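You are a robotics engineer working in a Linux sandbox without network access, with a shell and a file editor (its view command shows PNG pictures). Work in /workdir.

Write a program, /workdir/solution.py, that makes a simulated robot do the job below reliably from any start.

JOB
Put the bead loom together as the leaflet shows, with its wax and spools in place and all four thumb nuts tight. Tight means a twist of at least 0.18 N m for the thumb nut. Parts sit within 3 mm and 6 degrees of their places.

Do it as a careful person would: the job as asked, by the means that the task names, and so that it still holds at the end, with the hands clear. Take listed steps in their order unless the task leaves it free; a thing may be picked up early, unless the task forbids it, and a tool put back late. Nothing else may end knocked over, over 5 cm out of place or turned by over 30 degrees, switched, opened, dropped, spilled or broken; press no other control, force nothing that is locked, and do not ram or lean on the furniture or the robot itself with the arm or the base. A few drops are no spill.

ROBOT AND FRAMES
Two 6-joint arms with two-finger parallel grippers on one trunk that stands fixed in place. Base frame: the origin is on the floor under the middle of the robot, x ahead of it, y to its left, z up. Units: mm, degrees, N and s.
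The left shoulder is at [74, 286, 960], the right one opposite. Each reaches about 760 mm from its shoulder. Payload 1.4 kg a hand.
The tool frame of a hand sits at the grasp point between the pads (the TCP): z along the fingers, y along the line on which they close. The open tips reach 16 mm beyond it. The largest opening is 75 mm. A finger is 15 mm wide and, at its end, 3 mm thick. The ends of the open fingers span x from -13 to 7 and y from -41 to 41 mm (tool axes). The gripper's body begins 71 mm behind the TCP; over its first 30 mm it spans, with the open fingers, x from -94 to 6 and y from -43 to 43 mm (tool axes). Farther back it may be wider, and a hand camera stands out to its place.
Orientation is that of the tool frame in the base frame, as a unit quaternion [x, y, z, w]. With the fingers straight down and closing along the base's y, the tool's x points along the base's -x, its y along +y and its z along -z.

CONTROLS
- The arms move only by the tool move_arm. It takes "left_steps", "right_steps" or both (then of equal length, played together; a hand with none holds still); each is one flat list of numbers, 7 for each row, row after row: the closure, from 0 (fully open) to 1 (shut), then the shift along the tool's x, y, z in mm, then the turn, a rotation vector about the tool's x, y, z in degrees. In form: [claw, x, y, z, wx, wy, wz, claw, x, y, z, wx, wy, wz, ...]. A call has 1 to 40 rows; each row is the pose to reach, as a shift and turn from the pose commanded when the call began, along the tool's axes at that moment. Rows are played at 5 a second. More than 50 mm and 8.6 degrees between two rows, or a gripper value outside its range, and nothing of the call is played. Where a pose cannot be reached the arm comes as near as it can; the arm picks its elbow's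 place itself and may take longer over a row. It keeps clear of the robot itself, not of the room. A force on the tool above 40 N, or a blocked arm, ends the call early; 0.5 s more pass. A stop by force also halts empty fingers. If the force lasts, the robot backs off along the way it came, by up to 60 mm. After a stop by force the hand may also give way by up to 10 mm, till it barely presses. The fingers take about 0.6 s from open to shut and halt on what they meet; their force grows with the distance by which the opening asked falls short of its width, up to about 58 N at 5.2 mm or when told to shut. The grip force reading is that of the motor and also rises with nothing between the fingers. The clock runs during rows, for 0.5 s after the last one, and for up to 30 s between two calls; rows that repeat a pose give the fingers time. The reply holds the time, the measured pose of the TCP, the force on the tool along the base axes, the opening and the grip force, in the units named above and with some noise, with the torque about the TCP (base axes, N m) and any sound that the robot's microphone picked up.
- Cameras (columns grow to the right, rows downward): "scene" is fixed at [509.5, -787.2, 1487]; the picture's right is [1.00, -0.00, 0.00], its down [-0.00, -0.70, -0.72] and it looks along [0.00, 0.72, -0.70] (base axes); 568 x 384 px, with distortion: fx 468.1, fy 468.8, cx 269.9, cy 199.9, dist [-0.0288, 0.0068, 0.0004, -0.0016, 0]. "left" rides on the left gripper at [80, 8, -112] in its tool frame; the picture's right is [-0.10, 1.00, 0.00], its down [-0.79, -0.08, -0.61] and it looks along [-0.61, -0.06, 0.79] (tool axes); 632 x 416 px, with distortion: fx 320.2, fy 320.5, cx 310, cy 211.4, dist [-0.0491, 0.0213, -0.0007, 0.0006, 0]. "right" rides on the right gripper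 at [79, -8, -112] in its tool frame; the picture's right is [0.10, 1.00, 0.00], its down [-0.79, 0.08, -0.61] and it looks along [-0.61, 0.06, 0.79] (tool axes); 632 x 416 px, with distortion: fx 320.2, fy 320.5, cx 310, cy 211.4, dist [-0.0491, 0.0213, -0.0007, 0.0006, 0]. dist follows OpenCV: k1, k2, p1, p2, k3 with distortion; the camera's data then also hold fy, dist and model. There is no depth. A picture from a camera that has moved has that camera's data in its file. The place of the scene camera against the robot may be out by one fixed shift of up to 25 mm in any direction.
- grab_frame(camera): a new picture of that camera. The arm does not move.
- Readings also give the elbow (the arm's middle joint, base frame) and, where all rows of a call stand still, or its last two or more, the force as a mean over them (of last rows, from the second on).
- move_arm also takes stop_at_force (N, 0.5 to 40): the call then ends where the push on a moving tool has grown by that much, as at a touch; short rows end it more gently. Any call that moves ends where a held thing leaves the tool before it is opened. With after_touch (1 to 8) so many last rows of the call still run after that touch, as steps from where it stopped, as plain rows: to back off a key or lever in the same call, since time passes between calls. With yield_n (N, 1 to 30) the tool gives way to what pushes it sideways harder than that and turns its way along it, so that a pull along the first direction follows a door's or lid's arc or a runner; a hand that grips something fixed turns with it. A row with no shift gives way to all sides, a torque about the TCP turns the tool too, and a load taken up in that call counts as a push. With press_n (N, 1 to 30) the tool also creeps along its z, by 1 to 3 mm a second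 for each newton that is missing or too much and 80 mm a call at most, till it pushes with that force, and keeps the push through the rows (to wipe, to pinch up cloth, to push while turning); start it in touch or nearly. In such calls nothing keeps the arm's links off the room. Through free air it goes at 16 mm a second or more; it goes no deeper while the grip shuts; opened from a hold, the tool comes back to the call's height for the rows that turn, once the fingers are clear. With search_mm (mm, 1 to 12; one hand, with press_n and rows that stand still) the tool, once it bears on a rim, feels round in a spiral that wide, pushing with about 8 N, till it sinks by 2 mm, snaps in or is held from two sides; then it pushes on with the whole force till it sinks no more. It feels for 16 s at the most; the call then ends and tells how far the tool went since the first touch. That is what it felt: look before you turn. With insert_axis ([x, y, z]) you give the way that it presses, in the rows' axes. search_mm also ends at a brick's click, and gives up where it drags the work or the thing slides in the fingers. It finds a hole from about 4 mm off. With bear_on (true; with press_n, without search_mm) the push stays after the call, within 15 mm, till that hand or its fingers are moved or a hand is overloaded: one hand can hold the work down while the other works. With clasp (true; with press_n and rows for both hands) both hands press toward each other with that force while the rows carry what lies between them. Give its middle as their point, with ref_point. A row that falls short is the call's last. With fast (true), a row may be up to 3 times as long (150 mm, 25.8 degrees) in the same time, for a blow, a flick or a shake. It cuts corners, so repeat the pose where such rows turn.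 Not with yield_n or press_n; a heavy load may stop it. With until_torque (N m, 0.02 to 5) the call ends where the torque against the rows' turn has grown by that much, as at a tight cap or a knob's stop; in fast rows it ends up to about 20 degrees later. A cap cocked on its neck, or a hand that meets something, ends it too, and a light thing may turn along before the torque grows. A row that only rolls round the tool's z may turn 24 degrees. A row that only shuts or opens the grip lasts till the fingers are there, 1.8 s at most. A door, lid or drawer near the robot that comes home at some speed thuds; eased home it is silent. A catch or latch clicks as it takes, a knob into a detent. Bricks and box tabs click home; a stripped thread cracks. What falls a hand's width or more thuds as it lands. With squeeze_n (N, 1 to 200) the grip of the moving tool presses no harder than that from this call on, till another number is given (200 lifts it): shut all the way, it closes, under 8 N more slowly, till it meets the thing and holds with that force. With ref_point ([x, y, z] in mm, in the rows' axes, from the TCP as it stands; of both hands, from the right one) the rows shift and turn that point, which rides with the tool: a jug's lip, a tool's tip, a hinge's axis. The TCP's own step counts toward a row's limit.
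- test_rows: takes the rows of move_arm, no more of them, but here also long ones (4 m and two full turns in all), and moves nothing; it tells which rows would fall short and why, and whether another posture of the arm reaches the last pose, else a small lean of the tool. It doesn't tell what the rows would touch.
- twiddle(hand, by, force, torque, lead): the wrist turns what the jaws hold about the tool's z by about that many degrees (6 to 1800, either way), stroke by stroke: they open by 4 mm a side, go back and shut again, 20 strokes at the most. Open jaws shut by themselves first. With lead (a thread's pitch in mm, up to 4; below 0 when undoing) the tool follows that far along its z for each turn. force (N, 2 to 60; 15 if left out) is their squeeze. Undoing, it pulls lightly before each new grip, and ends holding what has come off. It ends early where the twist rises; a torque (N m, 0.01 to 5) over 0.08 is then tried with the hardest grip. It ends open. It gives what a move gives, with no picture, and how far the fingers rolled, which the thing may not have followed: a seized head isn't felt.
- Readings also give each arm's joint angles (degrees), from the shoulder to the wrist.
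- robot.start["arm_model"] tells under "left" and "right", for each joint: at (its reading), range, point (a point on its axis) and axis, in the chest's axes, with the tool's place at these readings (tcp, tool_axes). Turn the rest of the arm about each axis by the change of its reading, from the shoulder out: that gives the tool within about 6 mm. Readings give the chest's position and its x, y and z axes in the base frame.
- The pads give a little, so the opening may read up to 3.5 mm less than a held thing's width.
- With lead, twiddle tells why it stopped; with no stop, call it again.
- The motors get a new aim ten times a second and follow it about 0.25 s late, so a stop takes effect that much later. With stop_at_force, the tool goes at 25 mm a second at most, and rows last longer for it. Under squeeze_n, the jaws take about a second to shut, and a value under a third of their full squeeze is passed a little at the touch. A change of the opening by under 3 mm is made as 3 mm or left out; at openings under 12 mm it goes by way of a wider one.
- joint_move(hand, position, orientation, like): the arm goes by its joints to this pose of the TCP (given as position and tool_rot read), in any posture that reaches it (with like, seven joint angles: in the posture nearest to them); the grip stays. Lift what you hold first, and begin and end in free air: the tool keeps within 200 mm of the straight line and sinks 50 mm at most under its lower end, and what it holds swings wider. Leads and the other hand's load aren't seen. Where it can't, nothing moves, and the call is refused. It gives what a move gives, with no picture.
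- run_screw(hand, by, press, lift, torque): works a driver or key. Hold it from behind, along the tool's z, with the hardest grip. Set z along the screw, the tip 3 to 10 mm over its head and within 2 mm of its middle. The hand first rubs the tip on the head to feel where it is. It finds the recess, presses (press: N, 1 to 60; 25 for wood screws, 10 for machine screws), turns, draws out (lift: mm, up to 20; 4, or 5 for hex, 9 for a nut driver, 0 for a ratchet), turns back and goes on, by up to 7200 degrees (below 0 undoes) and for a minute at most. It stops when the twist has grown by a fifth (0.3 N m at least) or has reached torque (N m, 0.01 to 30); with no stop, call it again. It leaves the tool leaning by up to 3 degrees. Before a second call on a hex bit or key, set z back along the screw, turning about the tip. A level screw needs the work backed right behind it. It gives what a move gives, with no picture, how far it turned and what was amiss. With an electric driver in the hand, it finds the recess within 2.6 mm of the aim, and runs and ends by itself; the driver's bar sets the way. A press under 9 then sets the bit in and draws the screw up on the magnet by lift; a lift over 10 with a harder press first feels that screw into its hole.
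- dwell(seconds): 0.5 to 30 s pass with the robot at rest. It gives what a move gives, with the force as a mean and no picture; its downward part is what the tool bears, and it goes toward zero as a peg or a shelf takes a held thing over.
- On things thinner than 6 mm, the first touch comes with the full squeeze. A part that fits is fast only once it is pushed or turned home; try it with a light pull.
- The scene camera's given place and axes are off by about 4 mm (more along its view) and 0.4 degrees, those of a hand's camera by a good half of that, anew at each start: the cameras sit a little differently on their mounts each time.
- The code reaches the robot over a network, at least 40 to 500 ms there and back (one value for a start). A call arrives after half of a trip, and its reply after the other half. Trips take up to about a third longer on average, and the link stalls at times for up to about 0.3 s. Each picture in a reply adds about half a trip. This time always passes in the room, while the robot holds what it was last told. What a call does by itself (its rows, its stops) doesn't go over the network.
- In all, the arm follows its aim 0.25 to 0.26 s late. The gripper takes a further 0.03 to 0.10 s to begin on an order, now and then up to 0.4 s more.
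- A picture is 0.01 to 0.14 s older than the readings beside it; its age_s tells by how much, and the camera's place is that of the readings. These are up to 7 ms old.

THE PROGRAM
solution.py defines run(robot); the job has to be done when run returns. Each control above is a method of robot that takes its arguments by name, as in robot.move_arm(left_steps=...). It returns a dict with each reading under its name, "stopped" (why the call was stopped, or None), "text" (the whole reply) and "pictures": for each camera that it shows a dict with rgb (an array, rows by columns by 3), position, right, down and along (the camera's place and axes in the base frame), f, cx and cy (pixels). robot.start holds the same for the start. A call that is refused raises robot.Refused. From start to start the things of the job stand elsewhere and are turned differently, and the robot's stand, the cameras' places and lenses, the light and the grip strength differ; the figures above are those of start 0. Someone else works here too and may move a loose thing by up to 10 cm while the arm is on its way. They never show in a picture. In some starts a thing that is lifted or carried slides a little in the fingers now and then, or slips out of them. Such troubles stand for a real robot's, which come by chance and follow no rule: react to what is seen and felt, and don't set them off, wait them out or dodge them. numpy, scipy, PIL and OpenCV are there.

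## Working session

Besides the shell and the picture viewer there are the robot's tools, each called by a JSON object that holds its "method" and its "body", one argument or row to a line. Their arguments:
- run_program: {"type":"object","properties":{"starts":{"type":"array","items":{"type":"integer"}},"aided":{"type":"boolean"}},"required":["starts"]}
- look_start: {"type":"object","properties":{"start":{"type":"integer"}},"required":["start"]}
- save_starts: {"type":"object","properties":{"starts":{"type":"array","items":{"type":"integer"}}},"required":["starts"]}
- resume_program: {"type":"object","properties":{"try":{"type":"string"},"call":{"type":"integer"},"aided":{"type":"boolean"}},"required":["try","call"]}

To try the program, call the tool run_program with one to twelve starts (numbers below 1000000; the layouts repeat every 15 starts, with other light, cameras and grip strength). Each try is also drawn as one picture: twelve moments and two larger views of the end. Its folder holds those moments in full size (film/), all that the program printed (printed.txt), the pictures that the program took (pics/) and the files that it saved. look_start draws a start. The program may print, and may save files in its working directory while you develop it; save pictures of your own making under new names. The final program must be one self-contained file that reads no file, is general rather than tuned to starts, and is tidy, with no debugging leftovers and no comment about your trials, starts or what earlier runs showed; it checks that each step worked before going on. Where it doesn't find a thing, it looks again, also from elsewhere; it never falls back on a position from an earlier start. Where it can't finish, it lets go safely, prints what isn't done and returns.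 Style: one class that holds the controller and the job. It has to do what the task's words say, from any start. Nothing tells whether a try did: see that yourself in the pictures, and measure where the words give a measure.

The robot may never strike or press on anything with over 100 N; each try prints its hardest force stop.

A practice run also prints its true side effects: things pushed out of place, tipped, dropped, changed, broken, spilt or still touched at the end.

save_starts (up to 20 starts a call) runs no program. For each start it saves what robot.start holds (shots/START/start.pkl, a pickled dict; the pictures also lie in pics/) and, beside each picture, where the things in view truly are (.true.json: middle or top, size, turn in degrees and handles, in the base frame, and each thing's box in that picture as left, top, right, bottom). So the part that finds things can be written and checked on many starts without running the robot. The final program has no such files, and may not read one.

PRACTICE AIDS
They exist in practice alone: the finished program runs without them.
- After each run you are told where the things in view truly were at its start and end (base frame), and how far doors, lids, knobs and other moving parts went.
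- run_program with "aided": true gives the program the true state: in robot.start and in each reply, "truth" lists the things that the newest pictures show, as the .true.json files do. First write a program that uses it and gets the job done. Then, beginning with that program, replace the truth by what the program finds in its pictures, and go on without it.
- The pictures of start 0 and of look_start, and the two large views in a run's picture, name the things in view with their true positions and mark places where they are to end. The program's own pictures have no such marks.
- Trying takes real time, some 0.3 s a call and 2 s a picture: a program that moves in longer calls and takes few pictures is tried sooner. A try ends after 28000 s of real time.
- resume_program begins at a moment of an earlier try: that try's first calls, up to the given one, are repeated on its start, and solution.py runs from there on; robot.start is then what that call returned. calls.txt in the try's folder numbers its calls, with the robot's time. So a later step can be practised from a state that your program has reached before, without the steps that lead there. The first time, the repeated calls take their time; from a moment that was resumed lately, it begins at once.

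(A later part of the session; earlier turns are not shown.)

```bash
cd /workdir && cat src/60_motion.py
```

```text
# ---------------------------------------------------------------------------------------- robot

STEPS = ("wax", "spool", "side", "roller", "comb", "nut")
SQUEEZE = dict(wax=18.0, spool=22.0, side=50.0, roller=35.0, comb=40.0, nut=30.0)
NUT_SQUEEZE, SEATED_TORQUE, TIGHT_TORQUE, LAST_STROKE = 46.0, 0.24, 0.26, 56.0
# A dying shake of the joints, which leaves each in the middle of its friction.
SHAKE = np.outer([1, -0.8, 0.6, -0.45, 0.3, -0.15, 0], [0.5, 0.5, -0.6, 1, 1, 1])
# Where to try next, time after time, when a part doesn't find its way in.
WANDER = np.array([[0, 0, 0]] * 3 + [carry(turn(Z, 137.5 * n), (1.2 + 0.15 * n) * X) for n in range(7)])


class Setback(Exception):
    """A step didn't go as planned; it may be tried again."""


class Deadlock(Exception):
    """Trying again is of no use."""


class LoomBuilder:
    """Holds the controller and the job."""

    def __init__(self, robot):
        self.robot, self.reply = robot, robot.start
        self.world = new_world(robot.start)
        self.aims = dict(self.world.read)
        self.openings = dict.fromkeys(HANDS, FULL_OPENING)
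        self.searches = dict.fromkeys(COUNTS, 0)

    # ------------------------------------------------------------------------------------ moving

    def play(self, hand, aims, openings=None, **options):
        """Moves through poses as the arm reads them; tells whether it came through without a stop."""
        aims = np.array(aims).reshape(-1, 4, 4)
        openings = np.broadcast_to(self.openings[hand] if openings is None else openings, len(aims))
        while len(aims):
            rows = np.c_[1 - openings / FULL_OPENING, untwist(inverse(self.aims[hand]) @ aims)][:40]
            count = np.argmax(np.append(np.linalg.norm(rows[:, 4:], axis=1) > 165, True))
            self.reply = self.robot.move_arm(**{hand + "_steps": rows[:count].ravel().tolist()}, **options)
            note_readings(self.world, self.reply)
            self.aims[hand], self.openings[hand] = aims[count - 1], openings[count - 1]
            if self.reply["stopped"] or "out of reach" in self.reply["text"]:
                self.aims[hand] = self.world.read[hand]
                return False
            aims, openings = aims[count:], openings[count:]
        return True

    def grip(self, hand, opening, **options):
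        self.play(hand, [self.aims[hand]] * 2, opening, **options)

    def held(self, hand):
        return next((part for part in self.world.parts if part.known and part.parent == hand), None)

    def travel(self, hand, goal, opening=None):
        """Takes the tool through free air to a true pose."""
        world, load = self.world, self.held(hand)
        opening = self.openings[hand] if opening is None else opening
        points = hand_points(max(opening, world.opening[hand]))
        if load:
            points = np.vstack([points, carry(inverse(where(world, hand)) @ where(world, load), part_points(load.kind))])
        corners = route(world, hand, height_maps(world), points, self.aims[hand], reading_for(world, hand, goal))
        if corners is None:
            raise Setback("there is no clear way for the hand")
        legs = [joint_path(world.arms[hand], leg, 42.0, 8.0) for leg in zip(corners, corners[1:])]
        if not self.play(hand, np.concatenate([np.concatenate([leg, leg[-1:]]) for leg in legs])[:-1], opening):
            raise Setback("the arm was stopped on its way")

    def slide(self, hand, goal, step=12.0, shake=0.0):
        """Takes the tool straight to a true pose, and shakes it there if asked."""
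        arm, aims = self.world.arms[hand], blend(self.aims[hand], reading_for(self.world, hand, goal), step)
        if shake:
            aims = np.concatenate([aims, forward(arm, joints_for(arm, aims[-1])[0] + shake * SHAKE)[0]])
        if not self.play(hand, aims):
            raise Setback("the arm was stopped")

    def settle(self, hand, goal):
        """Brings the tool to rest at a true pose in free air; what it then lacks is made up for from here on."""
        for _ in range(3):
            self.slide(hand, goal, shake=1.0)
            miss = untwist(inverse(self.aims[hand]) @ self.world.read[hand])
            if np.linalg.norm(miss[:3]) > 4 and self.reply[hand + "_contact_force"][2] > 5:
                raise Setback("the hand bears on something")
            self.aims[hand] = self.aims[hand] @ twist(0.7 * miss)
            if np.linalg.norm(miss[:3]) < 3.5 and np.linalg.norm(miss[3:]) < 1.2:
                return

    def reach(self, hand, goal, leeway=1.5):
        """Takes the tool straight down to a true pose among the parts; where friction holds it off, it comes down anew."""
        self.slide(hand, goal, 8.0)
        for allowed in (leeway, 2.8, 3.5):
            miss = goal[:3, 3] - where(self.world, hand)[:3, 3]
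            if np.linalg.norm(miss) > allowed:
                self.play(hand, shift(np.clip(0.85 * miss, -6, 6) + np.outer([6, 6, 0], Z)) @ self.aims[hand])

    def above(self, hand, goal, height):
        """The pose that far over the goal, or as far as the arm can."""
        raised = shift(np.linspace(height, 0, 12)[:, None] * Z) @ goal
        return raised[np.argmax(np.append(joints_for(self.world.arms[hand], reading_for(self.world, hand, raised))[1][:-1] > 1.5, True))]

    def stance(self, hand, swivel, radius, height, lean):
        """A pose over the table, swivelled outwards from straight ahead; it leans more if the wrist needs that."""
        arm, yaw = self.world.arms[hand], swivel if hand == "left" else -swivel
        tools = standing(*arm.base[:2], yaw, height) @ shift(radius * X) @ pointing(0, lean + np.arange(0, 60, 2.0))
        return tools[np.argmax(joints_for(arm, reading_for(self.world, hand, tools))[1] > 3)]

    def park(self, hand):
        goal = self.stance(hand, 45, 250, 1000, 0)
        if np.linalg.norm(goal[:3, 3] - where(self.world, hand)[:3, 3]) > 40:
            self.travel(hand, goal)

    def make_way_for(self, hand):
        self.park(HANDS[1 - HANDS.index(hand)])

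    # ------------------------------------------------------------------------------------ seeing

    def look(self, camera, kinds=(), picture=None):
        """Takes a picture, follows the known parts in it and looks for missed ones and those of the given kinds."""
        world = self.world
        view = prepare(world, picture or self.robot.grab_frame(camera=camera)["pictures"][camera], camera)
        if camera in world.unmounted and not self.held(camera) and fit_fingers(world, view, camera):
            world.unmounted.remove(camera)
        follow_parts(world, view)
        kinds = {*kinds, *(part.kind for part in world.parts if part.known and part.parent is None and part.fit and part.misses)}
        kinds = [kind for kind in kinds if camera != "scene" or not SHAPES[kind].round]
        discover(world, view, kinds)
        for part in world.parts:
            if part.kind in kinds and part.kind in STEPS and part.misses and not part.known:
                recheck(world, view, part)
        return view

    def glance(self, hand, swivel, radius, height, kinds):
        self.make_way_for(hand)
        self.travel(hand, self.stance(hand, swivel, radius, height, -4), 8.0)
        self.look(hand, kinds)

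    def look_over(self, kinds):
        """Looks at the whole table, with the arms out of the way."""
        for hand in HANDS:
            self.park(hand)
        self.look("scene", kinds)

    def survey(self):
        """Finds the parts, first in the start's pictures and then from over the table."""
        world, kinds = self.world, [kind for kind in COUNTS if kind != "roller"]
        for camera in ("scene", *HANDS):
            self.look(camera, kinds, self.robot.start["pictures"][camera])
        for hand, swivels in (("left", (-45, -15, 20)), ("right", (-40, 0, 35))):
            for swivel in swivels:
                self.glance(hand, swivel, 290, 975, kinds)
        self.look_over(kinds)
        for kind in ("bed", "rest"):
            self.search(kind, lambda: getattr(world, kind).known)
        for roller, slot in zip([part for part in world.parts if part.kind == "roller"], REST_SLOTS):
            set_part(world, roller, world.rest, slot, [3, 0.7, 0.5, 0, 0.3, 0.5])

    def look_at(self, hand, point, roll, kinds):
        """Looks at a point from as steeply above as the arm can, with the point beside the fingers in the picture."""
        world, arm = self.world, self.world.arms[hand]
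        aim = world.mounts[hand][:3, 3] + 310 * unit(np.array([-0.35, 0.0, 1.0]))
        yaw = np.degrees(np.arctan2(*(point - arm.base)[1::-1]))
        tools = shift(point) @ pointing(yaw, np.arange(-12, 46, 2.0), roll) @ shift(-aim)
        tools = tools[joints_for(arm, reading_for(world, hand, tools))[1] > 6]
        if not len(tools):
            raise Setback("the hand can't get there to look")
        self.make_way_for(hand)
        self.travel(hand, tools[0], 8.0)
        self.look(hand, kinds)

    def search(self, kind, found):
        """Looks for a kind of part from one place after another, first where one was lost."""
        if found():
            return
        world, roll = self.world, (0, 50, -50)[self.searches[kind] % 3]
        lost = [where(world, part)[:2, 3] for part in world.parts if part.kind == kind and not part.known and part.misses]
        spots = [np.array([x, y]) for x in (300.0, 470.0, 640.0) for y in (-90, 90, -270, 270, -450, 450)]
        if lost:
            spots = lost + sorted(spots, key=lambda spot: np.linalg.norm(spot - lost[0]))
        for number, spot in enumerate(spots):
            empty = [hand for hand in HANDS if not self.held(hand)]
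            for hand in sorted(empty, key=lambda hand: np.linalg.norm(world.arms[hand].base[:2] - spot))[:2 if number < 5 else 1]:
                with suppress(Setback):
                    self.look_at(hand, np.append(spot, TABLE), roll, [kind])
                if found():
                    return
        self.searches[kind] += 1
        self.look_over([kind])
        if not found():
            raise (Setback if self.searches[kind] < 3 else Deadlock)(f"a {kind} can't be found")

    def confirm_bed(self):
        """Tells whether the last picture showed the bed where it should be; if not, finds it anew."""
        bed = self.world.bed
        if not bed.fit or bed.fit.count < 80 or bed.fit.support > 0.36:
            return True
        lose(self.world, bed)
        self.look_over(["bed"])
        self.search("bed", lambda: bed.known)
        return False

    def watch_load(self, move):
        """Makes sure that the part is still in the hand, and measures how it sits there."""
        if abs(self.world.opening[move.hand] - move.width) > 6:
            lose(self.world, move.part)
            raise Setback(f"the {move.part.kind} isn't in the hand")
        self.look(move.hand)

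    # --------------------------------------------------------------------------- taking and placing

    def take(self, move):
        """Grips the part and lifts it clear."""
        world, hand, part = self.world, move.hand, move.part
        planned, clear = where(world, part) @ move.take, max(part.model.body[3], 14.0)
        self.make_way_for(hand)
        self.travel(hand, self.above(hand, planned, clear + 45), move.opening)
        for height in (clear + 8, None):
            loosen(world, part, on_table(2.0, 0.1 if part.model.round else 1.5))
            self.look(hand, [part.kind] if part.parent is None else [])
            if part.misses:
                lose(world, part)
                raise Setback(f"the {part.kind} isn't where it was")
            goal = where(world, part) @ move.take
            change = untwist(inverse(planned) @ goal)
            if np.linalg.norm(change[:3]) > 15 or np.linalg.norm(change[3:]) > 8:
                raise Setback(f"the {part.kind} stands elsewhere")
            if height:
                self.settle(hand, self.above(hand, goal, height))
        self.reach(hand, goal)
        miss = untwist(inverse(where(world, hand)) @ goal) * [1, 0, 1, 0, 1, 0]
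        self.grip(hand, 0.0, squeeze_n=SQUEEZE[part.kind])
        askew = abs(move.take[0, 1]) if part.kind == "comb" else 0.0
        set_part(world, part, hand, twist(miss) @ inverse(move.grip), [1.0 + 10 * askew, 0.5, 1.0, 1.5, 1.0, 1.0])
        self.slide(hand, self.above(hand, where(world, hand), clear + 30), 10.0)
        self.watch_load(move)

    def tool_for(self, move, height=0.0):
        """The tool's pose that holds the part, as it now sits in the hand, this far over its place."""
        world = self.world
        tools = alike_tools(move.part.kind, inverse(where(world, move.hand)) @ where(world, move.part))
        tool = tools[np.argmax(np.einsum("nij,ij->n", tools[:, :3, :3], move.put[:3, :3]))]
        return shift(height * Z) @ where(world, move.parent) @ move.place @ tool

    def departure(self, move):
        return departure(move.part.kind, inverse(where(self.world, move.parent) @ move.place) @ where(self.world, move.part))

    def bring(self, move):
        """Carries the part over its place and lowers it all the way."""
        world, hand = self.world, move.hand
        entry = ENTRY[move.part.kind] if move.parent else 0.0
        for _ in range(4):
            hover = self.above(hand, self.tool_for(move), entry + 28)
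            if np.linalg.norm((hover - where(world, hand))[:2, 3]) > 10:
                self.travel(hand, hover)
            loosen(world, world.bed, on_table(1.0, 0.3))
            self.watch_load(move)
            if not self.confirm_bed() or np.linalg.norm((self.tool_for(move) - hover)[:2, 3]) > 25:
                continue
            for _ in range(3):
                self.settle(hand, self.above(hand, self.tool_for(move), entry + 10))
                self.watch_load(move)
                if self.departure(move)[0] < 2.5:
                    break
            if self.lower(move, entry) or move.parent is None:
                return
            self.slide(hand, self.above(hand, where(world, hand), entry + 20 - self.departure(move)[1]), 6.0)
        raise Setback(f"the {move.part.kind} doesn't go into its place")

    def lower(self, move, entry):
        """Lets the part down under a light push, steering and shaking it in; tells whether it came home."""
        world, trim, lowest, stalls = self.world, np.zeros(3), np.inf, 0
        while stalls < len(WANDER) - 1:
            miss = (where(world, move.part) - where(world, move.parent) @ move.place)[:3, 3]
            height, aside = miss[2], miss * [1, 1, 0]
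            lowest, stalls = (height, 0) if height < lowest - 1.5 else (lowest, stalls + 1)
            if height < 1.2 or (stalls > 1 and height < np.clip(entry / 2, 3, 4)):
                return True
            entered = height < entry - 3
            if not entered or (stalls and np.linalg.norm(aside) > 1.5):
                trim = np.clip(trim + 0.7 * (WANDER[stalls] - aside), -6, 6)
            level = max(height - (15 if entered else 7.5 + stalls / 3), -4.5 - stalls)
            self.slide(move.hand, shift(trim) @ self.tool_for(move, level), 3.5, 0.8 + stalls / 12 if stalls else 0.0)
            if stalls % 2:
                loosen(world, world.bed, on_table(0.5, 0.2))
                self.watch_load(move)
        return False

    def release(self, move):
        """Lets go, backs off and checks that the part sits where it should."""
        world, hand, part = self.world, move.hand, move.part
        self.grip(hand, move.width + 9)
        hand_over(world, part, move.parent)
        loosen(world, part, [1, 1, 1, 2, 2, 1])
        loosen(world, world.bed, on_table(1.0, 0.5))
        self.slide(hand, self.above(hand, where(world, hand), max(part.model.body[3], 14.0) + 25), 12.0)
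        self.look(hand)
        if move.parent is None:
            return
        for roll in (0, 60, -60):
            sideways, upwards, angle = self.departure(move)
            if part.seen and sideways < 3 and upwards < 3 and angle < 6:
                return fit_in(world, part, move.place)
            loosen(world, part, [1.5, 1.5, 1.5, 3, 3, 2])
            with suppress(Setback):
                self.look_at(hand, where(world, part)[:3, 3], roll, [])
        hand_over(world, part, None)
        raise Setback(f"the {part.kind} doesn't sit in its place")

    def set_aside(self, hand):
        """Puts what the hand holds on a free spot of the table."""
        world, part = self.world, self.held(hand)
        width, maps = grips_for(part.kind).width, height_maps(world)
        tools = alike_tools(part.kind, inverse(where(world, hand)) @ where(world, part))
        tools, spots = tools[::1 + len(tools) // 24], free_spots(world, part.kind, maps, 40)
        costs = effort(world, hand, maps, spots[:, None] @ tools, hand_points(width + 9), 25)
        if not np.isfinite(costs).any():
            raise Setback(f"there is no free spot for the {part.kind}")
        spot, tool = np.unravel_index(np.argmin(costs), costs.shape)
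        move = Record(hand=hand, part=part, parent=None, place=spots[spot], put=tools[tool], width=width)
        self.bring(move)
        self.release(move)

    def recover(self):
        """After a setback: raises the hands and empties them."""
        world = self.world
        for hand in HANDS:
            load = self.held(hand)
            if load and abs(world.opening[hand] - grips_for(load.kind).width) > 6:
                lose(world, load)
            if not self.held(hand) and self.openings[hand] == 0:
                self.grip(hand, min(world.opening[hand] + 12, FULL_OPENING))
            tool = where(world, hand)
            if tool[2, 3] < TABLE + 150:
                self.settle(hand, self.above(hand, tool, TABLE + 160 - tool[2, 3]))
            if self.held(hand):
                self.set_aside(hand)

    # ---------------------------------------------------------------------------------- thumb nuts

    def stroke(self, hand, nut, tools, squeeze, last):
        """Grips a nut, turns it along the tool poses and swings the open fingers back.

        A running stroke ends where the twist rises; a last stroke goes on while the fingers slip.
        Tells whether the nut resisted.
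        """
        world = self.world
        loosen(world, world.bed, on_table(0.7, 0.4))
        loosen(world, nut, [0, 0, 0.3, 0, 0, 0])
        self.look(hand)
        tools = where(world, nut) @ (tools[:int(LAST_STROKE / STROKE_STEP) + 1] if last else tools)
        self.reach(hand, tools[0], 2.8)
        self.grip(hand, 0.0, squeeze_n=squeeze)
        rows, resisted = reading_for(world, hand, shift(-1.5 * Z) @ tools[:0:-2 if last else -4][::-1]), False
        if abs(world.opening[hand] - grips_for("nut").width) < 4:
            through = self.play(hand, rows) if last else self.play(hand, rows, until_torque=SEATED_TORQUE, fast=True)
            resisted = through and self.reply[hand + "_wrist_torque"][2] > TIGHT_TORQUE if last else not through
        done = np.argmax(np.einsum("nij,ij->n", tools[:, :3, :3], where(world, hand)[:3, :3]))
        nut.turned += done * STROKE_STEP
        nut.base[2, 3] = seats("nut")[0][2, 3] - min(nut.turned / 360 * NUT_PITCH, NUT_TRAVEL)
        back = reading_for(world, hand, shift(6 * Z) @ tools[:done + 1:6][::-1])
        if not self.play(hand, [self.aims[hand], *back], NUT_OPENING, fast=True):
            raise Setback("the hand was stopped at a nut")
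        return resisted

    def tighten(self, nut):
        """Runs a nut down its stud and draws it tight; both the count of its turns and the twist have to show that."""
        world, full = self.world, 360 * NUT_TRAVEL / NUT_PITCH
        seat = standing(*nut.base[:2, 3], 0, seats("nut")[0][2, 3] - NUT_TRAVEL)
        plan = strokes_for(world, height_maps(world, nut), where(world, world.bed) @ seat)
        hand, span, resisted = plan.hand, (len(plan.tools) - 1) * STROKE_STEP, 0
        if span < 36:
            raise Setback("a nut can't be reached for turning")
        self.make_way_for(hand)
        self.travel(hand, self.above(hand, where(world, nut) @ plan.tools[0], 30), NUT_OPENING)
        self.look(hand)
        if not self.confirm_bed():
            raise Setback("the bed stands elsewhere")
        self.settle(hand, self.above(hand, where(world, nut) @ plan.tools[0], 14))
        for number in range(10 + int(1.2 * max(full - nut.turned, 0) / span)):
            overdue = nut.turned > full + 200
            last = resisted > 0 or (overdue and number % 2 == 1)
            resisted = resisted + 1 if self.stroke(hand, nut, plan.tools, 200.0 if overdue else NUT_SQUEEZE, last) else 0
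            if last and resisted and (nut.turned > full + 20 or resisted > 3):
                fit_in(world, nut, seat)
                return self.slide(hand, self.above(hand, where(world, hand), 30))
        raise Setback("a nut doesn't come tight")

    # ------------------------------------------------------------------------------------ the job

    def advance(self, kind):
        """Does the next thing for this step of the leaflet; tells whether there was any."""
        world = self.world
        parts = [part for part in world.parts if part.kind == kind]
        slack = [part for part in parts if part.parent is world.bed]
        if not world.bed.known:
            self.search("bed", lambda: world.bed.known)
        elif slack:
            self.tighten(slack[0])
        elif parts and not any(part.known for part in parts):
            self.search(kind, lambda: any(part.known for part in parts))
        elif parts:
            move = plan_move(world, kind)
            if not np.isfinite(move.cost):
                raise Setback(f"a {kind} can't be reached")
            self.take(move)
            self.bring(move)
            self.release(move)
        else:
            return False
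        return True

    def complete(self, kind):
        """Works at one step of the leaflet till it is done, or has gone wrong too often."""
        setbacks, troubled = 0, False
        while True:
            try:
                if troubled:
                    self.recover()
                troubled = False
                if not self.advance(kind):
                    return
            except (Setback, self.robot.Refused) as setback:
                setbacks, troubled = setbacks + 1, True
                print(f"Setback: {setback}.")
                if setbacks > 4 + 2 * COUNTS[kind]:
                    raise

    def undone(self):
        """What is still missing from the loom."""
        world = self.world
        missing = [f"{len(free_seats(world, kind))} x {kind} not in place" for kind in STEPS if free_seats(world, kind)]
        slack = sum(part.kind == "nut" for part in world.parts)
        return missing + [f"{slack} x nut not tight"] * (slack > 0)

    def build(self):
        try:
            self.survey()
            for kind in STEPS:
                self.complete(kind)
        except (Setback, Deadlock, self.robot.Refused) as setback:
            print(f"Giving up: {setback}.")
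        for action in (self.recover, lambda: self.park("left"), lambda: self.park("right")):
            try:
                action()
            except (Setback, self.robot.Refused) as setback:
                print(f"While withdrawing: {setback}.")
        print("Not done: " + "; ".join(self.undone()) + "." if self.undone() else "The loom is assembled.")


def run(robot):
    LoomBuilder(robot).build()
```

```bash
cd /workdir && cat src/30_matching.py; cat dev/trace.py dev/resume.py dev/noturn.py dev/full.py dev/build.sh dev/ed.py
```

```text
def colour_logs(view):
    """For each pixel: how warm, how green and how bright it is, as logarithms."""
    logs = np.log(view.image + 8)
    return logs[..., 0] - logs[..., 2], logs[..., 1] - (logs[..., 0] + logs[..., 2]) / 2, logs.mean(axis=2)


def rays_to_height(view, camera, pixels, height):
    """Where the rays through the pixels meet a level plane."""
    matrix = np.array([[view.focal[0], 0, view.centre[0]], [0, view.focal[1], view.centre[1]], [0, 0, 1]])
    flat = cv2.undistortPoints(np.asarray(pixels, float).reshape(-1, 1, 2), matrix, view.distortion).reshape(-1, 2)
    rays = np.c_[flat, np.ones(len(flat))] @ camera[:3, :3].T
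    return camera[:3, 3] + rays * ((height - camera[2, 3]) / np.minimum(rays[:, 2], -1e-3))[:, None]


def table_tint(view, camera):
    """The colour of the table top, which is the coolest large surface in front of the robot."""
    ground = np.array([[x, y, TABLE] for x in range(200, 700, 8) for y in range(-400, 400, 8)])
    pixels = project(view, carry(inverse(camera), ground))
    columns, rows = np.round(pixels[in_sight(view, pixels)]).astype(int).T
    colours = np.stack(colour_logs(view), axis=-1)[rows, columns]
    colours = colours[colours[:, 2] > np.median(colours[:, 2]) - 0.6]
    return np.median(colours[np.abs(colours[:, 0] - np.percentile(colours[:, 0], 15)) < 0.07], axis=0)


def sort_colours(view, tint):
    """Gives the view a map (0 to 1) for each colour that matters, judged against the table's."""
    def ramp(values, zero, one):
        return np.clip((values - zero) / (one - zero), 0, 1).astype(np.float32)

    warm, green, bright = (logs - usual for logs, usual in zip(colour_logs(view), tint))
    hue, coloured = green / np.maximum(warm, 0.3), ramp(warm, 0.38, 0.52)
    glare, dimmest = ramp(view.image[..., 0], 238, 250), view.image.min(axis=2)
    white = np.maximum(ramp(np.log(dimmest + 8) - tint[2], 0.1, 0.22) * ramp(warm, 0.08, 0.14), ramp(dimmest, 232, 244))
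    view.colours = dict(
        table=ramp(np.abs(warm + 0.03), 0.22, 0.14) * ramp(np.abs(green), 0.07, 0.04) * ramp(bright, -1.3, -1.0) * (1 - glare),
        red=coloured * ramp(hue, -0.1, -0.2), brown=coloured * ramp(hue, -0.22, -0.14) * ramp(hue, 0.04, 0.015),
        pale=np.maximum(coloured * ramp(hue, 0.24, 0.18), glare * ramp(warm, 0.25, 0.35)) * ramp(hue, 0.01, 0.04),
        yellow=coloured * ramp(hue, 0.1, 0.16), white=white * ramp(green, 0.08, 0.04))
    blank = cv2.morphologyEx((view.colours["white"] > 0.5).astype(np.uint8), cv2.MORPH_CLOSE, np.ones((5, 5), np.uint8))
    view.colours["print"] = np.zeros_like(white)
    for outline in cv2.findContours(blank, cv2.RETR_EXTERNAL, cv2.CHAIN_APPROX_SIMPLE)[0]:
        cv2.fillConvexPoly(view.colours["print"], cv2.convexHull(outline), 1.0)


def own_colour(view, model):
    return np.minimum(sum(view.colours[name] for name in model.colours.split()), 1.0)


def colour_fit(view, model, placed):
    """For poses in the camera's frame: the shares of the part that are in sight and show its colour,
    and the shares round it that are in sight, show another colour and show the table."""
    def look_up(points, *maps):
        pixels = project(view, carry(placed, points))
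        seen = in_sight(view, pixels, 1)
        columns, rows = np.moveaxis(np.where(seen[..., None], np.round(pixels), 0).astype(int), -1, 0)
        return np.stack([seen] + [seen * values[rows, columns] for values in maps])

    own, table = own_colour(view, model), view.colours["table"]
    inside = look_up(model.inside, own, table).mean(axis=-1)
    around = np.maximum(*(look_up(points, 1 - own, table) for points in model.around)).mean(axis=-1)
    score = 1.3 * inside[1] - 0.3 * inside[0] - 0.7 * inside[2] + 1.5 * around[1] + 0.5 * around[2] - around[0]
    return Record(score=score / 2, seen=np.minimum(inside[0], around[0]), own=inside[1] / (inside[0] + 1e-6),
                  bare=inside[2] / (inside[0] + 1e-6), other=around[1] / (around[0] + 1e-6),
                  table=around[2] / (around[0] + 1e-6))


def coarse_search(placed, spread, score):
    """The change of a pose, within its spread (6 x 6), that scores best; the score also takes the round (0 to 5)."""
    draws = np.random.default_rng(0)
    values, vectors = np.linalg.eigh(spread)
    scale = vectors * np.sqrt(np.maximum(values, 0))
    middle, scatter = np.zeros(6), 1.5 * np.eye(6)
    for number, count in enumerate((1200, 400, 300, 300, 300, 200)):
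        samples = middle + draws.standard_normal((count, 6)) @ scatter.T
        best = samples[np.argsort(0.004 * (samples ** 2).sum(axis=1) - score(placed @ twist(samples @ scale.T), number))[:16]]
        middle = best[:6].mean(axis=0)
        scatter = np.linalg.cholesky(np.cov(best.T) + 0.15 * scatter @ scatter.T)
    return scale @ middle


def edge_fit(view, poses, points, normals, reach):
    """For poses in the camera's frame, how well edge points with these normals lie on the picture's edges."""
    layers = np.round(np.arctan2(normals[:, 1], normals[:, 0]) * 6 / np.pi).astype(int) % 6
    pixels = project(view, carry(poses, points))
    seen = in_sight(view, pixels, 1)
    columns, rows = np.moveaxis(np.where(seen[..., None], np.round(pixels), 0).astype(int), -1, 0)
    return np.where(seen, edge_maps(view, reach)[layers, rows, columns], 0.3).mean(axis=-1)


def edge_search(view, placed, points, normals, spread):
    """The change of a pose that lays its edge points best on the picture's edges."""
    reaches = (20 if spread[0, 0] > 16 else 12, 12, 5, 5, 2, 2)
    return coarse_search(placed, spread, lambda poses, number: edge_fit(view, poses, points, normals, reaches[number]))


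def pixel_change(view, placed, points):
    """How the points' pixels (n x 2) follow a change of the pose (n x 2 x 6)."""
    pixels = project(view, carry(placed @ twist(0.01 * np.eye(7, 6, -1)), points))
    return np.moveaxis(pixels[1:] - pixels[0], 0, -1) / 0.01


def match(view, model, placed, spread, others, search=None):
    """Fits a model to the picture, starting from a pose in the camera's frame and its spread (6 x 6).

    Others are the solids that may hide it: (model, pose, whether it goes along with a correction).
    Where the spread is wide, a search by "colours" or by "edges" comes first.
    Returns the pose, the share of edges found, and the curvature and slope of the fit.
    """
    shown = visible_edges(view, model, placed, [], 12.0)[0]
    change = pixel_change(view, placed, shown if len(shown) else model.corners)
    doubt, offset = np.sqrt(np.einsum("nai,ij,naj->", change, spread, change) / (2 * len(change))), np.zeros(6)
    if doubt > 4 and search == "colours":
        offset, doubt = coarse_search(placed, spread, lambda poses, _: colour_fit(view, model, poses).score), 3.0
    elif doubt > 3 and search == "edges":
        points, _, normals = visible_edges(view, model, placed, [(model, placed)], 5.0)
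        if len(points):
            offset, doubt = edge_search(view, placed, points, normals, spread), 2.5
    stiffness = np.linalg.inv(spread)
    for blur in np.geomspace(np.clip(doubt, 1.5, 5.0), 1.0, 3):
        guess = placed @ twist(offset)
        solids = [(other, guess @ inverse(placed) @ at if along else at) for other, at, along in others]
        points, pixels, normals = visible_edges(view, model, guess, [(model, guess)] + solids)
        if len(points) < 10:
            return None
        rates = np.einsum("na,nai->ni", normals, pixel_change(view, guess, points))
        coarseness = np.maximum(1.0, 0.35 * view.focal[0] / carry(guess, points)[:, 2])
        steps, strengths = find_steps(view, pixels, normals, np.ceil(2.5 * max(blur, coarseness.max())))
        worth, step = 1.2 / np.sqrt(len(points)) / (0.5 * coarseness) ** 2, np.zeros(6)
        for share in np.geomspace(1, 0.6, 5):
            width = share * np.maximum(blur, coarseness)[:, None]
            weights = strengths * np.exp(-0.5 * ((steps - (rates @ step)[:, None]) / width) ** 2)
            weights /= weights.sum(axis=1, keepdims=True) + 0.15
            curvature = rates.T @ (rates * (worth * weights.sum(axis=1))[:, None])
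            slope = rates.T @ (worth * (weights * steps).sum(axis=1))
            step = np.linalg.solve(curvature + stiffness, slope - stiffness @ offset)
        offset = untwist(twist(offset) @ twist(step))
    return Record(pose=placed @ twist(offset), support=weights.sum(axis=1).mean(), count=len(points),
                  curvature=curvature, slope=slope - curvature @ step)


def likely_places(view, camera, kind, model, taken):
    """Poses on the table where the picture's colours, outside the taken pixels, suggest such a part."""
    _, width, _, top = model.body
    middle = model.inside.mean(axis=0)
    rows, columns = 2 * np.array(np.nonzero(((own_colour(view, model) > 0.6) & ~taken & ~view.blocked)[::2, ::2]))
    if not len(rows):
        return []
    places = rays_to_height(view, camera, np.c_[columns, rows], TABLE + RESTING_HEIGHT.get(kind, 0.0) + middle[2])
    bare = cv2.erode(view.colours["table"], np.ones((3, 3))) > 0.8
    to_table = cv2.distanceTransform((~bare).astype(np.uint8), cv2.DIST_L2, 3)[rows, columns]
    to_table *= np.linalg.norm(places - camera[:3, 3], axis=1) / view.focal[0]
    places = places[(places[:, 0] > 60) & (np.linalg.norm(places[:, :2], axis=1) < 1100) & (to_table < 2 * width + top)]
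    places = places[np.unique(np.round(places[:, :2] / (2.5 + width / 6)), axis=0, return_index=True)[1]]
    if not len(places):
        return []
    yaws = np.zeros(1) if model.round else np.arange(-180, 0, 5.0 if kind == "side" else 10.0)
    places = places[::1 + len(places) * len(yaws) // 60000]
    poses = (shift(places)[:, None] @ turn(Z, yaws) @ shift(-middle)).reshape(-1, 4, 4)
    scores = np.concatenate([colour_fit(view, model, inverse(camera) @ some).score
                             for some in np.array_split(poses, 1 + len(poses) // 4000)])
    found = []
    while len(found) < 7 and scores.max() > 0.3:
        found.append(poses[np.argmax(scores)])
        offsets = carry(inverse(found[-1]), carry(poses, middle)) - middle
        scores[(np.abs(offsets[:, :2]) < np.array(model.body[:2]) + 10).all(axis=1)] = 0
    return found


import functools, os
SHOW=dict(take=0,bring=0,release=0,lower=1,tighten=0,recover=0,set_aside=0,search=None,survey=0,glance=None)
def _sup(b): return ' '.join(f'{p.kind[:3]}{p.fit.support*100:.0f}{"" if p.seen else "!"}' for p in b.world.parts if p.fit and p.known)
def _truth(b,part):
    P=where(b.world,part)[:3,3]; T=b.robot.things(part.kind)
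    return min(T,key=lambda t:np.linalg.norm(np.array(t[0][:2])-P[:2])) if T else None
def _n(b): return len(b.robot.log)-1+getattr(b,'n0',0)
def _rel(b,m):
    T=inverse(where(b.world,m.parent)@m.place)@where(b.world,m.part); k=m.part.kind
    return f'{T[:3,3].round(1)} a{departure(k,T)[2]:.1f}'
_last={}
def TRACE(*a):
    if a[0]=='load': _last['load']=a[1:]
    elif a[0]=='align' and a[2]>max(a[1]+.08,.42): print('        align %.2f -> %.2f'%a[1:3],a[3].round(1),a[4])
class Traced(LoomBuilder):
    skip_turning=False; stop_after=None
    def say(s,*a): print(f'[{_n(s)} {s.robot.clock:.0f}s]',*a,flush=True)
    def checkpoint(s,name):
        pickle.dump({k:v for k,v in vars(s).items() if k not in('robot','reply')}|{'n0':_n(s)},open(f'ck_{_n(s)}.pkl','wb')); s.say('CHECKPOINT',name)
    def survey(s):
        if hasattr(s,'n0'): return
        super().survey(); s.say('SURVEY',[(p.kind,*where(s.world,p)[:2,3].round().astype(int).tolist()) for p in s.world.parts if p.known],'unknown',[p.kind for p in s.world.parts if not p.known])
    def advance(s,kind):
        if s.stop_after and STEPS.index(kind)>STEPS.index(s.stop_after): return False
        if free_seats(s.world,kind) or kind=='nut': s.checkpoint(kind)
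        return super().advance(kind)
    def look(s,camera,kinds=(),picture=None):
        v=super().look(camera,kinds,picture)
        if not hasattr(s.robot,'beliefs'): s.robot.beliefs={}
        s.robot.beliefs[len(s.robot.log)-1]=(camera,camera_pose(s.world,camera),[(p.kind,where(s.world,p),p.seen,p.fit.support if p.fit else None) for p in s.world.parts if p.known])
        return v
    def take(s,m):
        y=m.take[:3,1]
        s.say(f'TAKE {m.part.kind} {m.hand} cost {m.cost:.1f} lean {tilt(m.grip):.0f} grip {m.grip[:3,3].round()} askew {"" if m.part.model.round else np.degrees(np.arcsin(y[[0,2]])).round()} at {where(s.world,m.part)[:3,3].round()} -> {"seat" if m.parent else "SPOT"} {m.place[:2,3].round()} true',_truth(s,m.part))
        super().take(m); s.say('  taken, width',s.world.opening[m.hand],_truth(s,m.part))
    def reach(s,hand,goal,*a):
        n=_n(s); super().reach(hand,goal,*a)
        s.say('  reached in',_n(s)-n,_sup(s),'err',(where(s.world,hand)[:3,3]-goal[:3,3]).round(1),'elbow %.0f'%joints_for(s.world.arms[hand],s.world.read[hand])[0][2])
    def watch_load(s,m):
        super().watch_load(m); p=m.part
        s.say('    load',' '.join(f'{b:.2f}/{c}'+'*'*(a==_last['load'][1]) for a,b,c in _last['load'][0]) if p.fit else None,'' if p.seen else 'UNSEEN','in hand',untwist(m.grip@p.base@twist(s.world.mean[p.slot])).round(1) if hasattr(m,'grip') else '','rel',_rel(s,m),'bed',f'{s.world.bed.fit.support:.2f}' if s.world.bed.fit else None,_truth(s,p))
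    def settle(s,hand,goal):
        n=_n(s); super().settle(hand,goal)
        if _n(s)-n>1: s.say('      settled in',_n(s)-n,'F',s.reply[hand+'_contact_force'])
    def slide(s,hand,goal,step=12.0,shake=0.0):
        super().slide(hand,goal,step,shake)
        m=getattr(s,'lowering',None)
        if m: s.say('      down shake',shake,_rel(s,m),'F',s.reply[hand+'_contact_force'],_truth(s,m.part))
    def lower(s,m,e):
        s.lowering=m
        try: r=super().lower(m,e)
        finally: s.lowering=None
        if not r: s.say('  LOWER FAILED')
        return r
    def release(s,m):
        try: super().release(m)
        finally: s.say('  released',_sup(s),_truth(s,m.part),'bed',s.robot.things('bed'))
    def tighten(s,nut):
        s.say('TIGHTEN',_truth(s,nut)); s.turning=nut; y0=_truth(s,nut)
        try:
            super().tighten(nut)
            if s.skip_turning:
                w=s.world; nut.base=nut.base@shift(5*Z); w.bed.model=SHAPES['bed']
                for p in w.fitted: w.bed.model=joined(w.bed.model,p.model,p.base)
        finally:
            s.turning=0; s.look('scene'); y1=_truth(s,nut)
            s.say('  tightened',nut.turned,y1,'PAST SEAT',wrap(y0[1]-y1[1]) if y0 else None,'bed',s.robot.things('bed'))
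    def stroke(s,hand,nut,tools,squeeze,last):
        nut.strokes=getattr(nut,'strokes',0)+1
        if s.skip_turning and nut.strokes>2: nut.turned=2300; return True
        return super().stroke(hand,nut,tools,squeeze,last)
    def play(s,hand,aims,openings=None,**o):
        r=super().play(hand,aims,openings,**o)
        if getattr(s,'turning',0) and s.openings[hand]==0 and 'squeeze_n' not in o: s.say(f'    stroke {hand} rows {len(aims)} {"run" if o else "LAST"} free {r} T',s.reply[hand+'_wrist_torque'],'F',s.reply[hand+'_contact_force'],'w',s.world.opening[hand],'z %.1f'%where(s.world,s.turning)[2,3],s.turning.turned,_truth(s,s.turning),s.robot.things('bed'))
        return r
def start_traced(robot,checkpoint=None,**flags):
    if checkpoint:
        b=Traced.__new__(Traced); vars(b).update(pickle.load(open(checkpoint,'rb'))); b.robot=robot; b.reply=robot.start; print('RESUMED',b.n0)
        w=b.world
        if not hasattr(w,'fitted'):
            w.fitted=[]
            for p in w.parts: p.turned=0.0
        for p in w.parts+w.fitted: p.model=SHAPES[p.kind]
        w.parts+=w.fitted; w.fitted=[]
        for p in list(w.parts):
            if p.parent is w.bed: fit_in(w,p,p.base)
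    else: b=Traced(robot)
    vars(b).update(flags); return b
def main(robot): start_traced(robot,'/workdir/runs/020_start0/ck_180.pkl',skip_turning=True).build()
def main(robot): start_traced(robot,skip_turning=True).build()
def main(robot): start_traced(robot).build()
#!/bin/bash
# build.sh probe.py : sources + spy + probe -> solution.py
cd /workdir; cat src/*.py dev/wrap.py "$@" > solution.py; python3 -m py_compile solution.py && echo built
def sub(f,a,b):
    f='/workdir/'+f; s=open(f).read(); assert s.count(a)==1,(f,a,s.count(a)); open(f,'w').write(s.replace(a,b))
def between(f,a,b,new):
    f='/workdir/'+f; s=open(f).read(); i=s.index(a); j=s.index(b,i+1); open(f,'w').write(s[:i]+new+s[j:])
G,S,M,F,P,O,T='src/10_geometry.py','src/20_shapes.py','src/30_matching.py','src/40_filter.py','src/50_planning.py','src/60_motion.py','dev/trace.py'
```

```bash
cd /workdir && cat src/40_filter.py
```

```text
# --------------------------------------------------------------------------------------- filter

COUNTS = dict(bed=1, leaflet=1, rest=1, side=2, comb=2, roller=2, spool=2, wax=1, nut=4)
SLOTS = dict(left=slice(0, 42), right=slice(42, 84), scene=slice(84, 90))
# How a part may slide between the pads, in its own axes.
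SLIDE = np.array([1.0, 0.15, 1.0, 0.3, 1.5, 0.3])
# How far a hand may stray from where it is believed to be.
STRAY = np.array([4.0, 4.0, 4.0, 1.0, 1.0, 1.0])
GROUND = np.array([[[x, y, TABLE] for y in range(-700, 701, 10)] for x in range(100, 801, 10)])


def on_table(millimetres, degrees):
    """The spread of a part that stands level."""
    return np.array([millimetres, millimetres, 0.15, 0.05, 0.05, degrees])


def new_world(start):
    """All that is believed: the arms' and cameras' errors, then six numbers for each part's pose."""
    spread = np.r_[ARM_SPREAD, ARM_SPREAD, 15, 15, 15, 0.4, 0.4, 0.4, np.zeros(6 * sum(COUNTS.values()))]
    world = Record(arms={hand: read_arm(start, hand) for hand in HANDS}, parts=[], fitted=[], read={}, opening={}, tints={},
                   unmounted=list(HANDS), bare=np.zeros(GROUND.shape[:2], bool),
                   mean=np.r_[ARM_ERRORS, ARM_ERRORS, np.zeros(len(spread) - 2 * len(ARM_ERRORS))], cov=np.diag(spread ** 2))
    note_readings(world, start)
    world.mounts = {hand: inverse(world.read[hand]) @ read_picture(start["pictures"][hand]).given for hand in HANDS}
    world.mounts["scene"] = read_picture(start["pictures"]["scene"]).given
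    for kind, count in COUNTS.items():
        for _ in range(count):
            first = SLOTS["scene"].stop + 6 * len(world.parts)
            world.parts.append(Record(kind=kind, model=SHAPES[kind], slot=slice(first, first + 6), parent=None,
                                      base=np.eye(4), known=False, seen=False, fit=None, misses=0, turned=0.0))
    world.bed, world.leaflet, world.rest = world.parts[:3]
    return world


def note_readings(world, reply):
    """Takes in the arms' readings; the farther an arm has moved, the less its remainder tells."""
    for hand in HANDS:
        read = pose(Rotation.from_quat(reply[hand + "_tool_rot"]).as_matrix(), reply[hand + "_position"])
        way = untwist(inverse(world.read.get(hand, read)) @ read)
        kept = np.exp(-np.linalg.norm(way[:3]) / 250 - np.linalg.norm(way[3:]) / 50)
        slot = np.arange(len(world.mean))[SLOTS[hand]][REMAINDER]
        world.mean[slot] *= kept
        world.cov[slot] *= kept
        world.cov[:, slot] *= kept
        world.cov[slot, slot] += (1 - kept ** 2) * ARM_SPREAD[REMAINDER] ** 2
        world.read[hand], world.opening[hand] = read, reply[hand + "_grip_width"]


def where(world, thing, state=None):
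    """The true pose of a part or of a hand's tool, as believed or for given states."""
    state = world.mean if state is None else state
    if thing is None:
        return np.eye(4)
    if isinstance(thing, str):
        return true_tool(world.arms[thing], state[..., SLOTS[thing]], world.read[thing])
    return where(world, thing.parent, state) @ thing.base @ twist(state[..., thing.slot])


def camera_pose(world, camera, state=None):
    errors = (world.mean if state is None else state)[..., SLOTS[camera]]
    if camera == "scene":
        return world.mounts[camera] @ twist(errors)
    return where(world, camera, state) @ world.mounts[camera] @ twist(errors[..., MOUNT])


def platform(world):
    """Points all over the top of the platform on which the arms stand."""
    return PLATFORM_TOP + np.mean([world.mean[SLOTS[hand]][BASE][:3] for hand in HANDS], axis=0)


def linearised(function, state):
    """A pose that depends on the state, and how it changes in its own axes (6 x n)."""
    poses = function(state + 0.001 * np.eye(len(state) + 1, len(state), -1))
    return poses[0], untwist(inverse(poses[0]) @ poses[1:]).T / 0.001


def set_part(world, part, parent, base, spread):
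    """Believes anew that a part has this pose in its parent's frame."""
    part.parent, part.base, part.known, part.misses = parent, base, True, 0
    world.mean[part.slot] = world.cov[part.slot] = world.cov[:, part.slot] = 0
    loosen(world, part, spread)


def loosen(world, part, spread):
    world.cov[part.slot, part.slot] += np.diag(np.square(spread))


def lose(world, part, last=None):
    """Gives up the belief in where a part is; its last place is kept as a hint."""
    set_part(world, part, None, where(world, part) if last is None else last, np.zeros(6))
    part.known, part.seen, part.misses = False, False, 1


def hand_over(world, part, parent):
    """From now on the part moves with another parent; what is known of its pose is kept."""
    base, rates = linearised(lambda state: inverse(where(world, parent, state)) @ where(world, part, state), world.mean)
    world.cov[part.slot] = rates @ world.cov
    world.cov[:, part.slot] = world.cov @ rates.T
    part.parent, part.base, world.mean[part.slot] = parent, base, 0


def fit_in(world, part, seat):
    """From now on the part sits on the bed; unless it is a nut that has yet to be turned, it counts as a piece of it."""
    set_part(world, part, world.bed, seat, [0.6, 0.6, 0.4, 0.2, 0.2, 0.2])
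    if part.kind != "nut" or part.turned:
        world.parts = [other for other in world.parts if other is not part]
        world.fitted.append(part)
        world.bed.model = joined(world.bed.model, part.model, seat)


def absorb(world, relative, fit, limit=np.inf):
    """Updates the belief by a match, unless it surprises by more than the limit; tells whether it did."""
    state = world.mean
    for _ in range(3):
        predicted, rates = linearised(relative, state)
        miss = untwist(inverse(fit.pose) @ predicted) + rates @ (world.mean - state)
        spread = rates @ world.cov @ rates.T
        softened = np.linalg.inv(np.eye(6) + fit.curvature @ spread)
        pull = softened @ (fit.slope - fit.curvature @ miss)
        state = world.mean + world.cov @ rates.T @ pull
    if pull @ spread @ pull > limit:
        return False
    world.mean = state
    world.cov = world.cov - world.cov @ rates.T @ softened @ fit.curvature @ rates @ world.cov
    world.cov = (world.cov + world.cov.T) / 2
    return True


def fit_fingers(world, view, hand):
    """Finds how the camera sits on its mount from where it sees its own fingers."""
    def relative(state):
        return inverse(world.mounts[hand] @ twist(state[..., SLOTS[hand]][..., MOUNT]))

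    placed, rates = linearised(relative, world.mean)
    bare = Record(**{**vars(view), "blocked": np.zeros_like(view.blocked)})
    fit = match(bare, finger_shape(world.opening[hand]), placed, rates @ world.cov @ rates.T, [])
    return bool(fit and fit.support > 0.45 and absorb(world, relative, fit))


def prepare(world, picture, camera):
    """A picture with its colours sorted, and the hands and their platform masked out."""
    view = read_picture(picture)
    view.camera = camera
    if camera in HANDS:
        world.read[camera] = view.given @ inverse(world.mounts[camera])
    back = inverse(camera_pose(world, camera))
    hulls = [carry(back @ where(world, hand), hull) for hand in HANDS for hull in hand_hulls(world.opening[hand])]
    view.blocked = cv2.dilate(silhouette(view, hulls + [carry(back, platform(world))]), np.ones((5, 5), np.uint8)) > 0
    if camera not in world.tints:
        world.tints[camera] = table_tint(view, inverse(back))
    sort_colours(view, world.tints[camera])
    pixels = project(view, carry(back, GROUND.reshape(-1, 3)))
    seen = np.flatnonzero(in_sight(view, pixels))
    columns, rows = np.round(pixels[seen]).astype(int).T
    world.bare.flat[seen] |= view.colours["table"][rows, columns] > 0.9
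    return view


def match_part(world, view, part, leeway):
    """Matches a part where it is believed to be, give or take the leeway."""
    def relative(state):
        return inverse(camera_pose(world, view.camera, state)) @ where(world, part, state)

    def box(model, at):
        pixels = project(view, carry(at, model.corners))
        return pixels.min(axis=0) - 15, pixels.max(axis=0) + 15

    placed, rates = linearised(relative, world.mean)
    back, (low, high), others = inverse(camera_pose(world, view.camera)), box(part.model, placed), []
    for other in world.parts:
        if other.known and other is not part:
            at = back @ where(world, other)
            first, last = box(other.model, at)
            if (first < high).all() and (last > low).all():
                others.append((other.model, at, part.parent not in HANDS and other.parent not in HANDS))
    search = "edges" if part.parent is not None or (part is world.bed and world.fitted) else "colours"
    return relative, match(view, part.model, placed, rates @ world.cov @ rates.T + np.diag(np.square(leeway)), others, search)


def align_colours(world, view):
    """Where the camera's place among the parts is much in doubt, lays them all at once on the picture's colours."""
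    def relative(state):
        return inverse(camera_pose(world, view.camera, state)) @ where(world, parts[0], state)

    parts = [part for part in world.parts if part.known and part.parent not in HANDS]
    if len(parts) < 2:
        return
    placed, rates = linearised(relative, world.mean)
    spread = rates @ world.cov @ rates.T
    if np.trace(spread[:3, :3]) < 12.0 ** 2:
        return
    layout = [(part.model, inverse(where(world, parts[0])) @ where(world, part)) for part in parts]
    placed = placed @ twist(coarse_search(placed, spread, lambda poses, _: sum(
        colour_fit(view, model, poses @ at).score for model, at in layout)))
    agreeing = [carry(at, model.inside) for model, at in layout if colour_fit(view, model, placed @ at).score > 0.4]
    if len(agreeing) > 1:
        points = np.vstack(agreeing)
        change = pixel_change(view, placed, points[in_sight(view, project(view, carry(placed, points)))]).reshape(-1, 6)
        absorb(world, relative, Record(pose=placed, curvature=change.T @ change / len(change) / 2.0 ** 2, slope=np.zeros(6)))


def align_edges(world, view, parts):
    """Where the edges of the parts in a hand's view fit badly, tries whether all fit after one shift of the hand."""
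    def relative(state):
        return inverse(camera_pose(world, view.camera, state)) @ where(world, fixed[0], state) @ anchor

    back, fixed = inverse(camera_pose(world, view.camera)), [part for part in parts if part.parent not in HANDS]
    solids = [(part.model, back @ where(world, part)) for part in parts]
    edges = [(visible_edges(view, model, at, solids, 7.0), at) for part, (model, at) in zip(parts, solids) if part.parent not in HANDS]
    if sum(len(found[0]) for found, _ in edges) < 60:
        return
    placed = back @ where(world, view.camera)
    points = np.vstack([carry(inverse(placed) @ at, found[0]) for found, at in edges])
    normals = np.vstack([found[2] for found, _ in edges])
    before = edge_fit(view, placed, points, normals, 2)
    if before > 0.52:
        return
    anchor = inverse(where(world, fixed[0])) @ where(world, view.camera)
    rates = linearised(relative, world.mean)[1]
    change = edge_search(view, placed, points, normals, rates @ world.cov @ rates.T + np.diag(np.square(STRAY)))
    placed = placed @ twist(change)
    TRACE("align", before, edge_fit(view, placed, points, normals, 2), change, len(points))
    if edge_fit(view, placed, points, normals, 2) > max(before + 0.08, 0.42):
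        slopes = np.einsum("na,nai->ni", normals, pixel_change(view, placed, points))
        fit = Record(pose=placed, curvature=slopes.T @ slopes / len(slopes), slope=np.zeros(6))
        if not absorb(world, relative, fit, limit=9):
            slot = np.arange(len(world.mean))[SLOTS[view.camera]][REMAINDER]
            world.cov[slot, slot] += np.square(STRAY)
            absorb(world, relative, fit)


def follow_load(world, view, part):
    """Measures how a part sits in the hand: as before, unless it fits clearly better after a slide."""
    trials = [(doubt, *match_part(world, view, part, doubt * SLIDE)) for doubt in (0.3, 2.0, 5.0)]
    trials = [trial for trial in trials if trial[2]]
    if trials:
        usual = trials[0][2].count
        doubt, relative, part.fit = max(trials, key=lambda t: t[2].support * min(t[2].count / usual, 1) ** 0.5 - 0.012 * t[0])
        part.seen = part.fit.support > 0.33 and colour_fit(view, part.model, part.fit.pose).bare < 0.3
        if part.seen:
            loosen(world, part, doubt * SLIDE)
            absorb(world, relative, part.fit)
        TRACE("load", [(t[0], round(t[2].support, 2), t[2].count) for t in trials], doubt)


def follow_parts(world, view):
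    """Matches all known parts that the view should show, the largest first."""
    def area(part):
        hulls = [carry(inverse(camera_pose(world, view.camera)) @ where(world, part), hull) for hull in part.model.hulls]
        return np.count_nonzero(silhouette(view, hulls) & ~view.blocked) if part.known else 0

    align_colours(world, view)
    by_size = sorted(((area(part), part) for part in world.parts), key=lambda item: -item[0])
    if view.camera in HANDS:
        align_edges(world, view, [part for size, part in by_size if size >= 60 and part is not world.leaflet])
    for size, part in by_size:
        part.seen, part.fit = False, None
        if part.parent == view.camera:
            follow_load(world, view, part)
        if size < 60 or part.parent in HANDS or part is world.leaflet:
            part.seen |= part.known and part is world.leaflet
            continue
        leeway = on_table(0.8, 0.5)
        relative, part.fit = match_part(world, view, part, leeway)
        if not part.fit:
            continue
        colours = colour_fit(view, part.model, part.fit.pose)
        if part.fit.support > 0.3 and colours.bare < 0.3:
            if not absorb(world, relative, part.fit, limit=16):
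                loosen(world, part, 2 * leeway)
                absorb(world, relative, part.fit)
            part.seen, part.misses = True, 0
        elif colours.seen > 0.5 and (colours.bare > 0.3 or part.fit.support < 0.2):
            part.misses += 1


def candidates(world, view, kind, taken):
    """Where the view shows a part of this kind standing on the table, outside the taken pixels."""
    model, found = world.bed.model if kind == "bed" else SHAPES[kind], []
    for place in likely_places(view, camera_pose(world, view.camera), kind, model, taken):
        if kind in ("bed", "rest") and abs(wrap(heading(place) - heading(where(world, getattr(world, kind))))) > 90:
            place = place @ turn(Z, 180.0)
        placed, rates = linearised(lambda state: inverse(camera_pose(world, view.camera, state)) @ place, world.mean)
        spread = rates @ world.cov @ rates.T + np.diag(on_table(3 + model.body[0] / 12, 5.0) ** 2)
        back = inverse(camera_pose(world, view.camera))
        others = [(part.model, back @ where(world, part), False) for part in world.parts if part.seen]
        fit = match(view, model, placed, spread, others, "colours")
        if fit:
            colours = colour_fit(view, model, fit.pose)
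            whole = colours.seen > (0.55 if kind in ("bed", "leaflet") else 0.85)
            TRACE(view, kind, place, fit, colours)
            apart = kind == "leaflet" or (colours.other > 0.7 and colours.table > 0.35 and colours.bare < 0.15)
            if whole and apart and fit.support > 0.5 and colours.own > 0.5:
                found.append(Record(kind=kind, place=place, fit=fit, quality=fit.support + colours.score))
    return found


def discover(world, view, kinds):
    """Looks for parts that aren't known yet, or aren't where they were believed to be."""
    def taken():
        back = inverse(camera_pose(world, view.camera))
        hulls = [carry(back @ where(world, part), hull) for part in world.parts if part.seen for hull in part.model.hulls]
        return cv2.dilate(silhouette(view, hulls), np.ones((3, 3), np.uint8)) > 0

    def owner(find):
        free = [p for p in world.parts if p.kind == find.kind and not p.seen and p.parent not in HANDS]
        away = {id(p): np.linalg.norm(where(world, p)[:2, 3] - find.place[:2, 3]) for p in free if p.known}
        close = [p for p in free if p.known and away[id(p)] < 20 + p.model.body[1]]
        missed = [p for p in free if p.known and p.misses and away[id(p)] < 150]
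        return min(close or missed or [p for p in free if not p.known], key=lambda p: away.get(id(p), 0), default=None)

    for group in (["bed"], ["leaflet"], ["rest"], ["side"], ["comb", "roller"], ["spool", "wax", "nut"]):
        if not any(p.kind in group and p.kind in kinds and not p.seen for p in world.parts):
            continue
        finds = [find for kind in group if kind in kinds or kind != "roller" for find in candidates(world, view, kind, taken())]
        for find in sorted(finds, key=lambda find: -find.quality):
            covered = silhouette(view, [carry(find.fit.pose, hull) for hull in SHAPES[find.kind].hulls]) > 0
            part = owner(find)
            if part is None or taken()[covered].mean() > 0.4:
                continue
            set_part(world, part, None, find.place, on_table(40.0, 0.1 if part.model.round else 15.0))
            absorb(world, lambda state: inverse(camera_pose(world, view.camera, state)) @ where(world, part, state), find.fit)
            part.seen, part.fit = True, find.fit


def recheck(world, view, part):
    """Looks whether a lost part sits on one of its seats or, if it is a roller, still on the rest."""
    places, last = [(world.bed, seat) for seat in free_seats(world, part.kind)], where(world, part)
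    if part.kind == "roller":
        places += [(world.rest, slot) for slot in vacant(world, "roller", world.rest, REST_SLOTS)]
    for parent, place in places:
        set_part(world, part, parent, place, [3.0 if parent is world.rest else 1.0, 1.0, 0.7, 0.3, 0.5, 0.5])
        relative, fit = match_part(world, view, part, np.zeros(6))
        colours = fit and colour_fit(view, part.model, fit.pose)
        if fit and fit.count > 40 and fit.support > (0.42 if parent is world.rest else 0.5) and colours.own > 0.5 and colours.seen > 0.6:
            absorb(world, relative, fit)
            return fit_in(world, part, place) if parent is world.bed else None
    lose(world, part, last)


def TRACE(*a):
    pass
```

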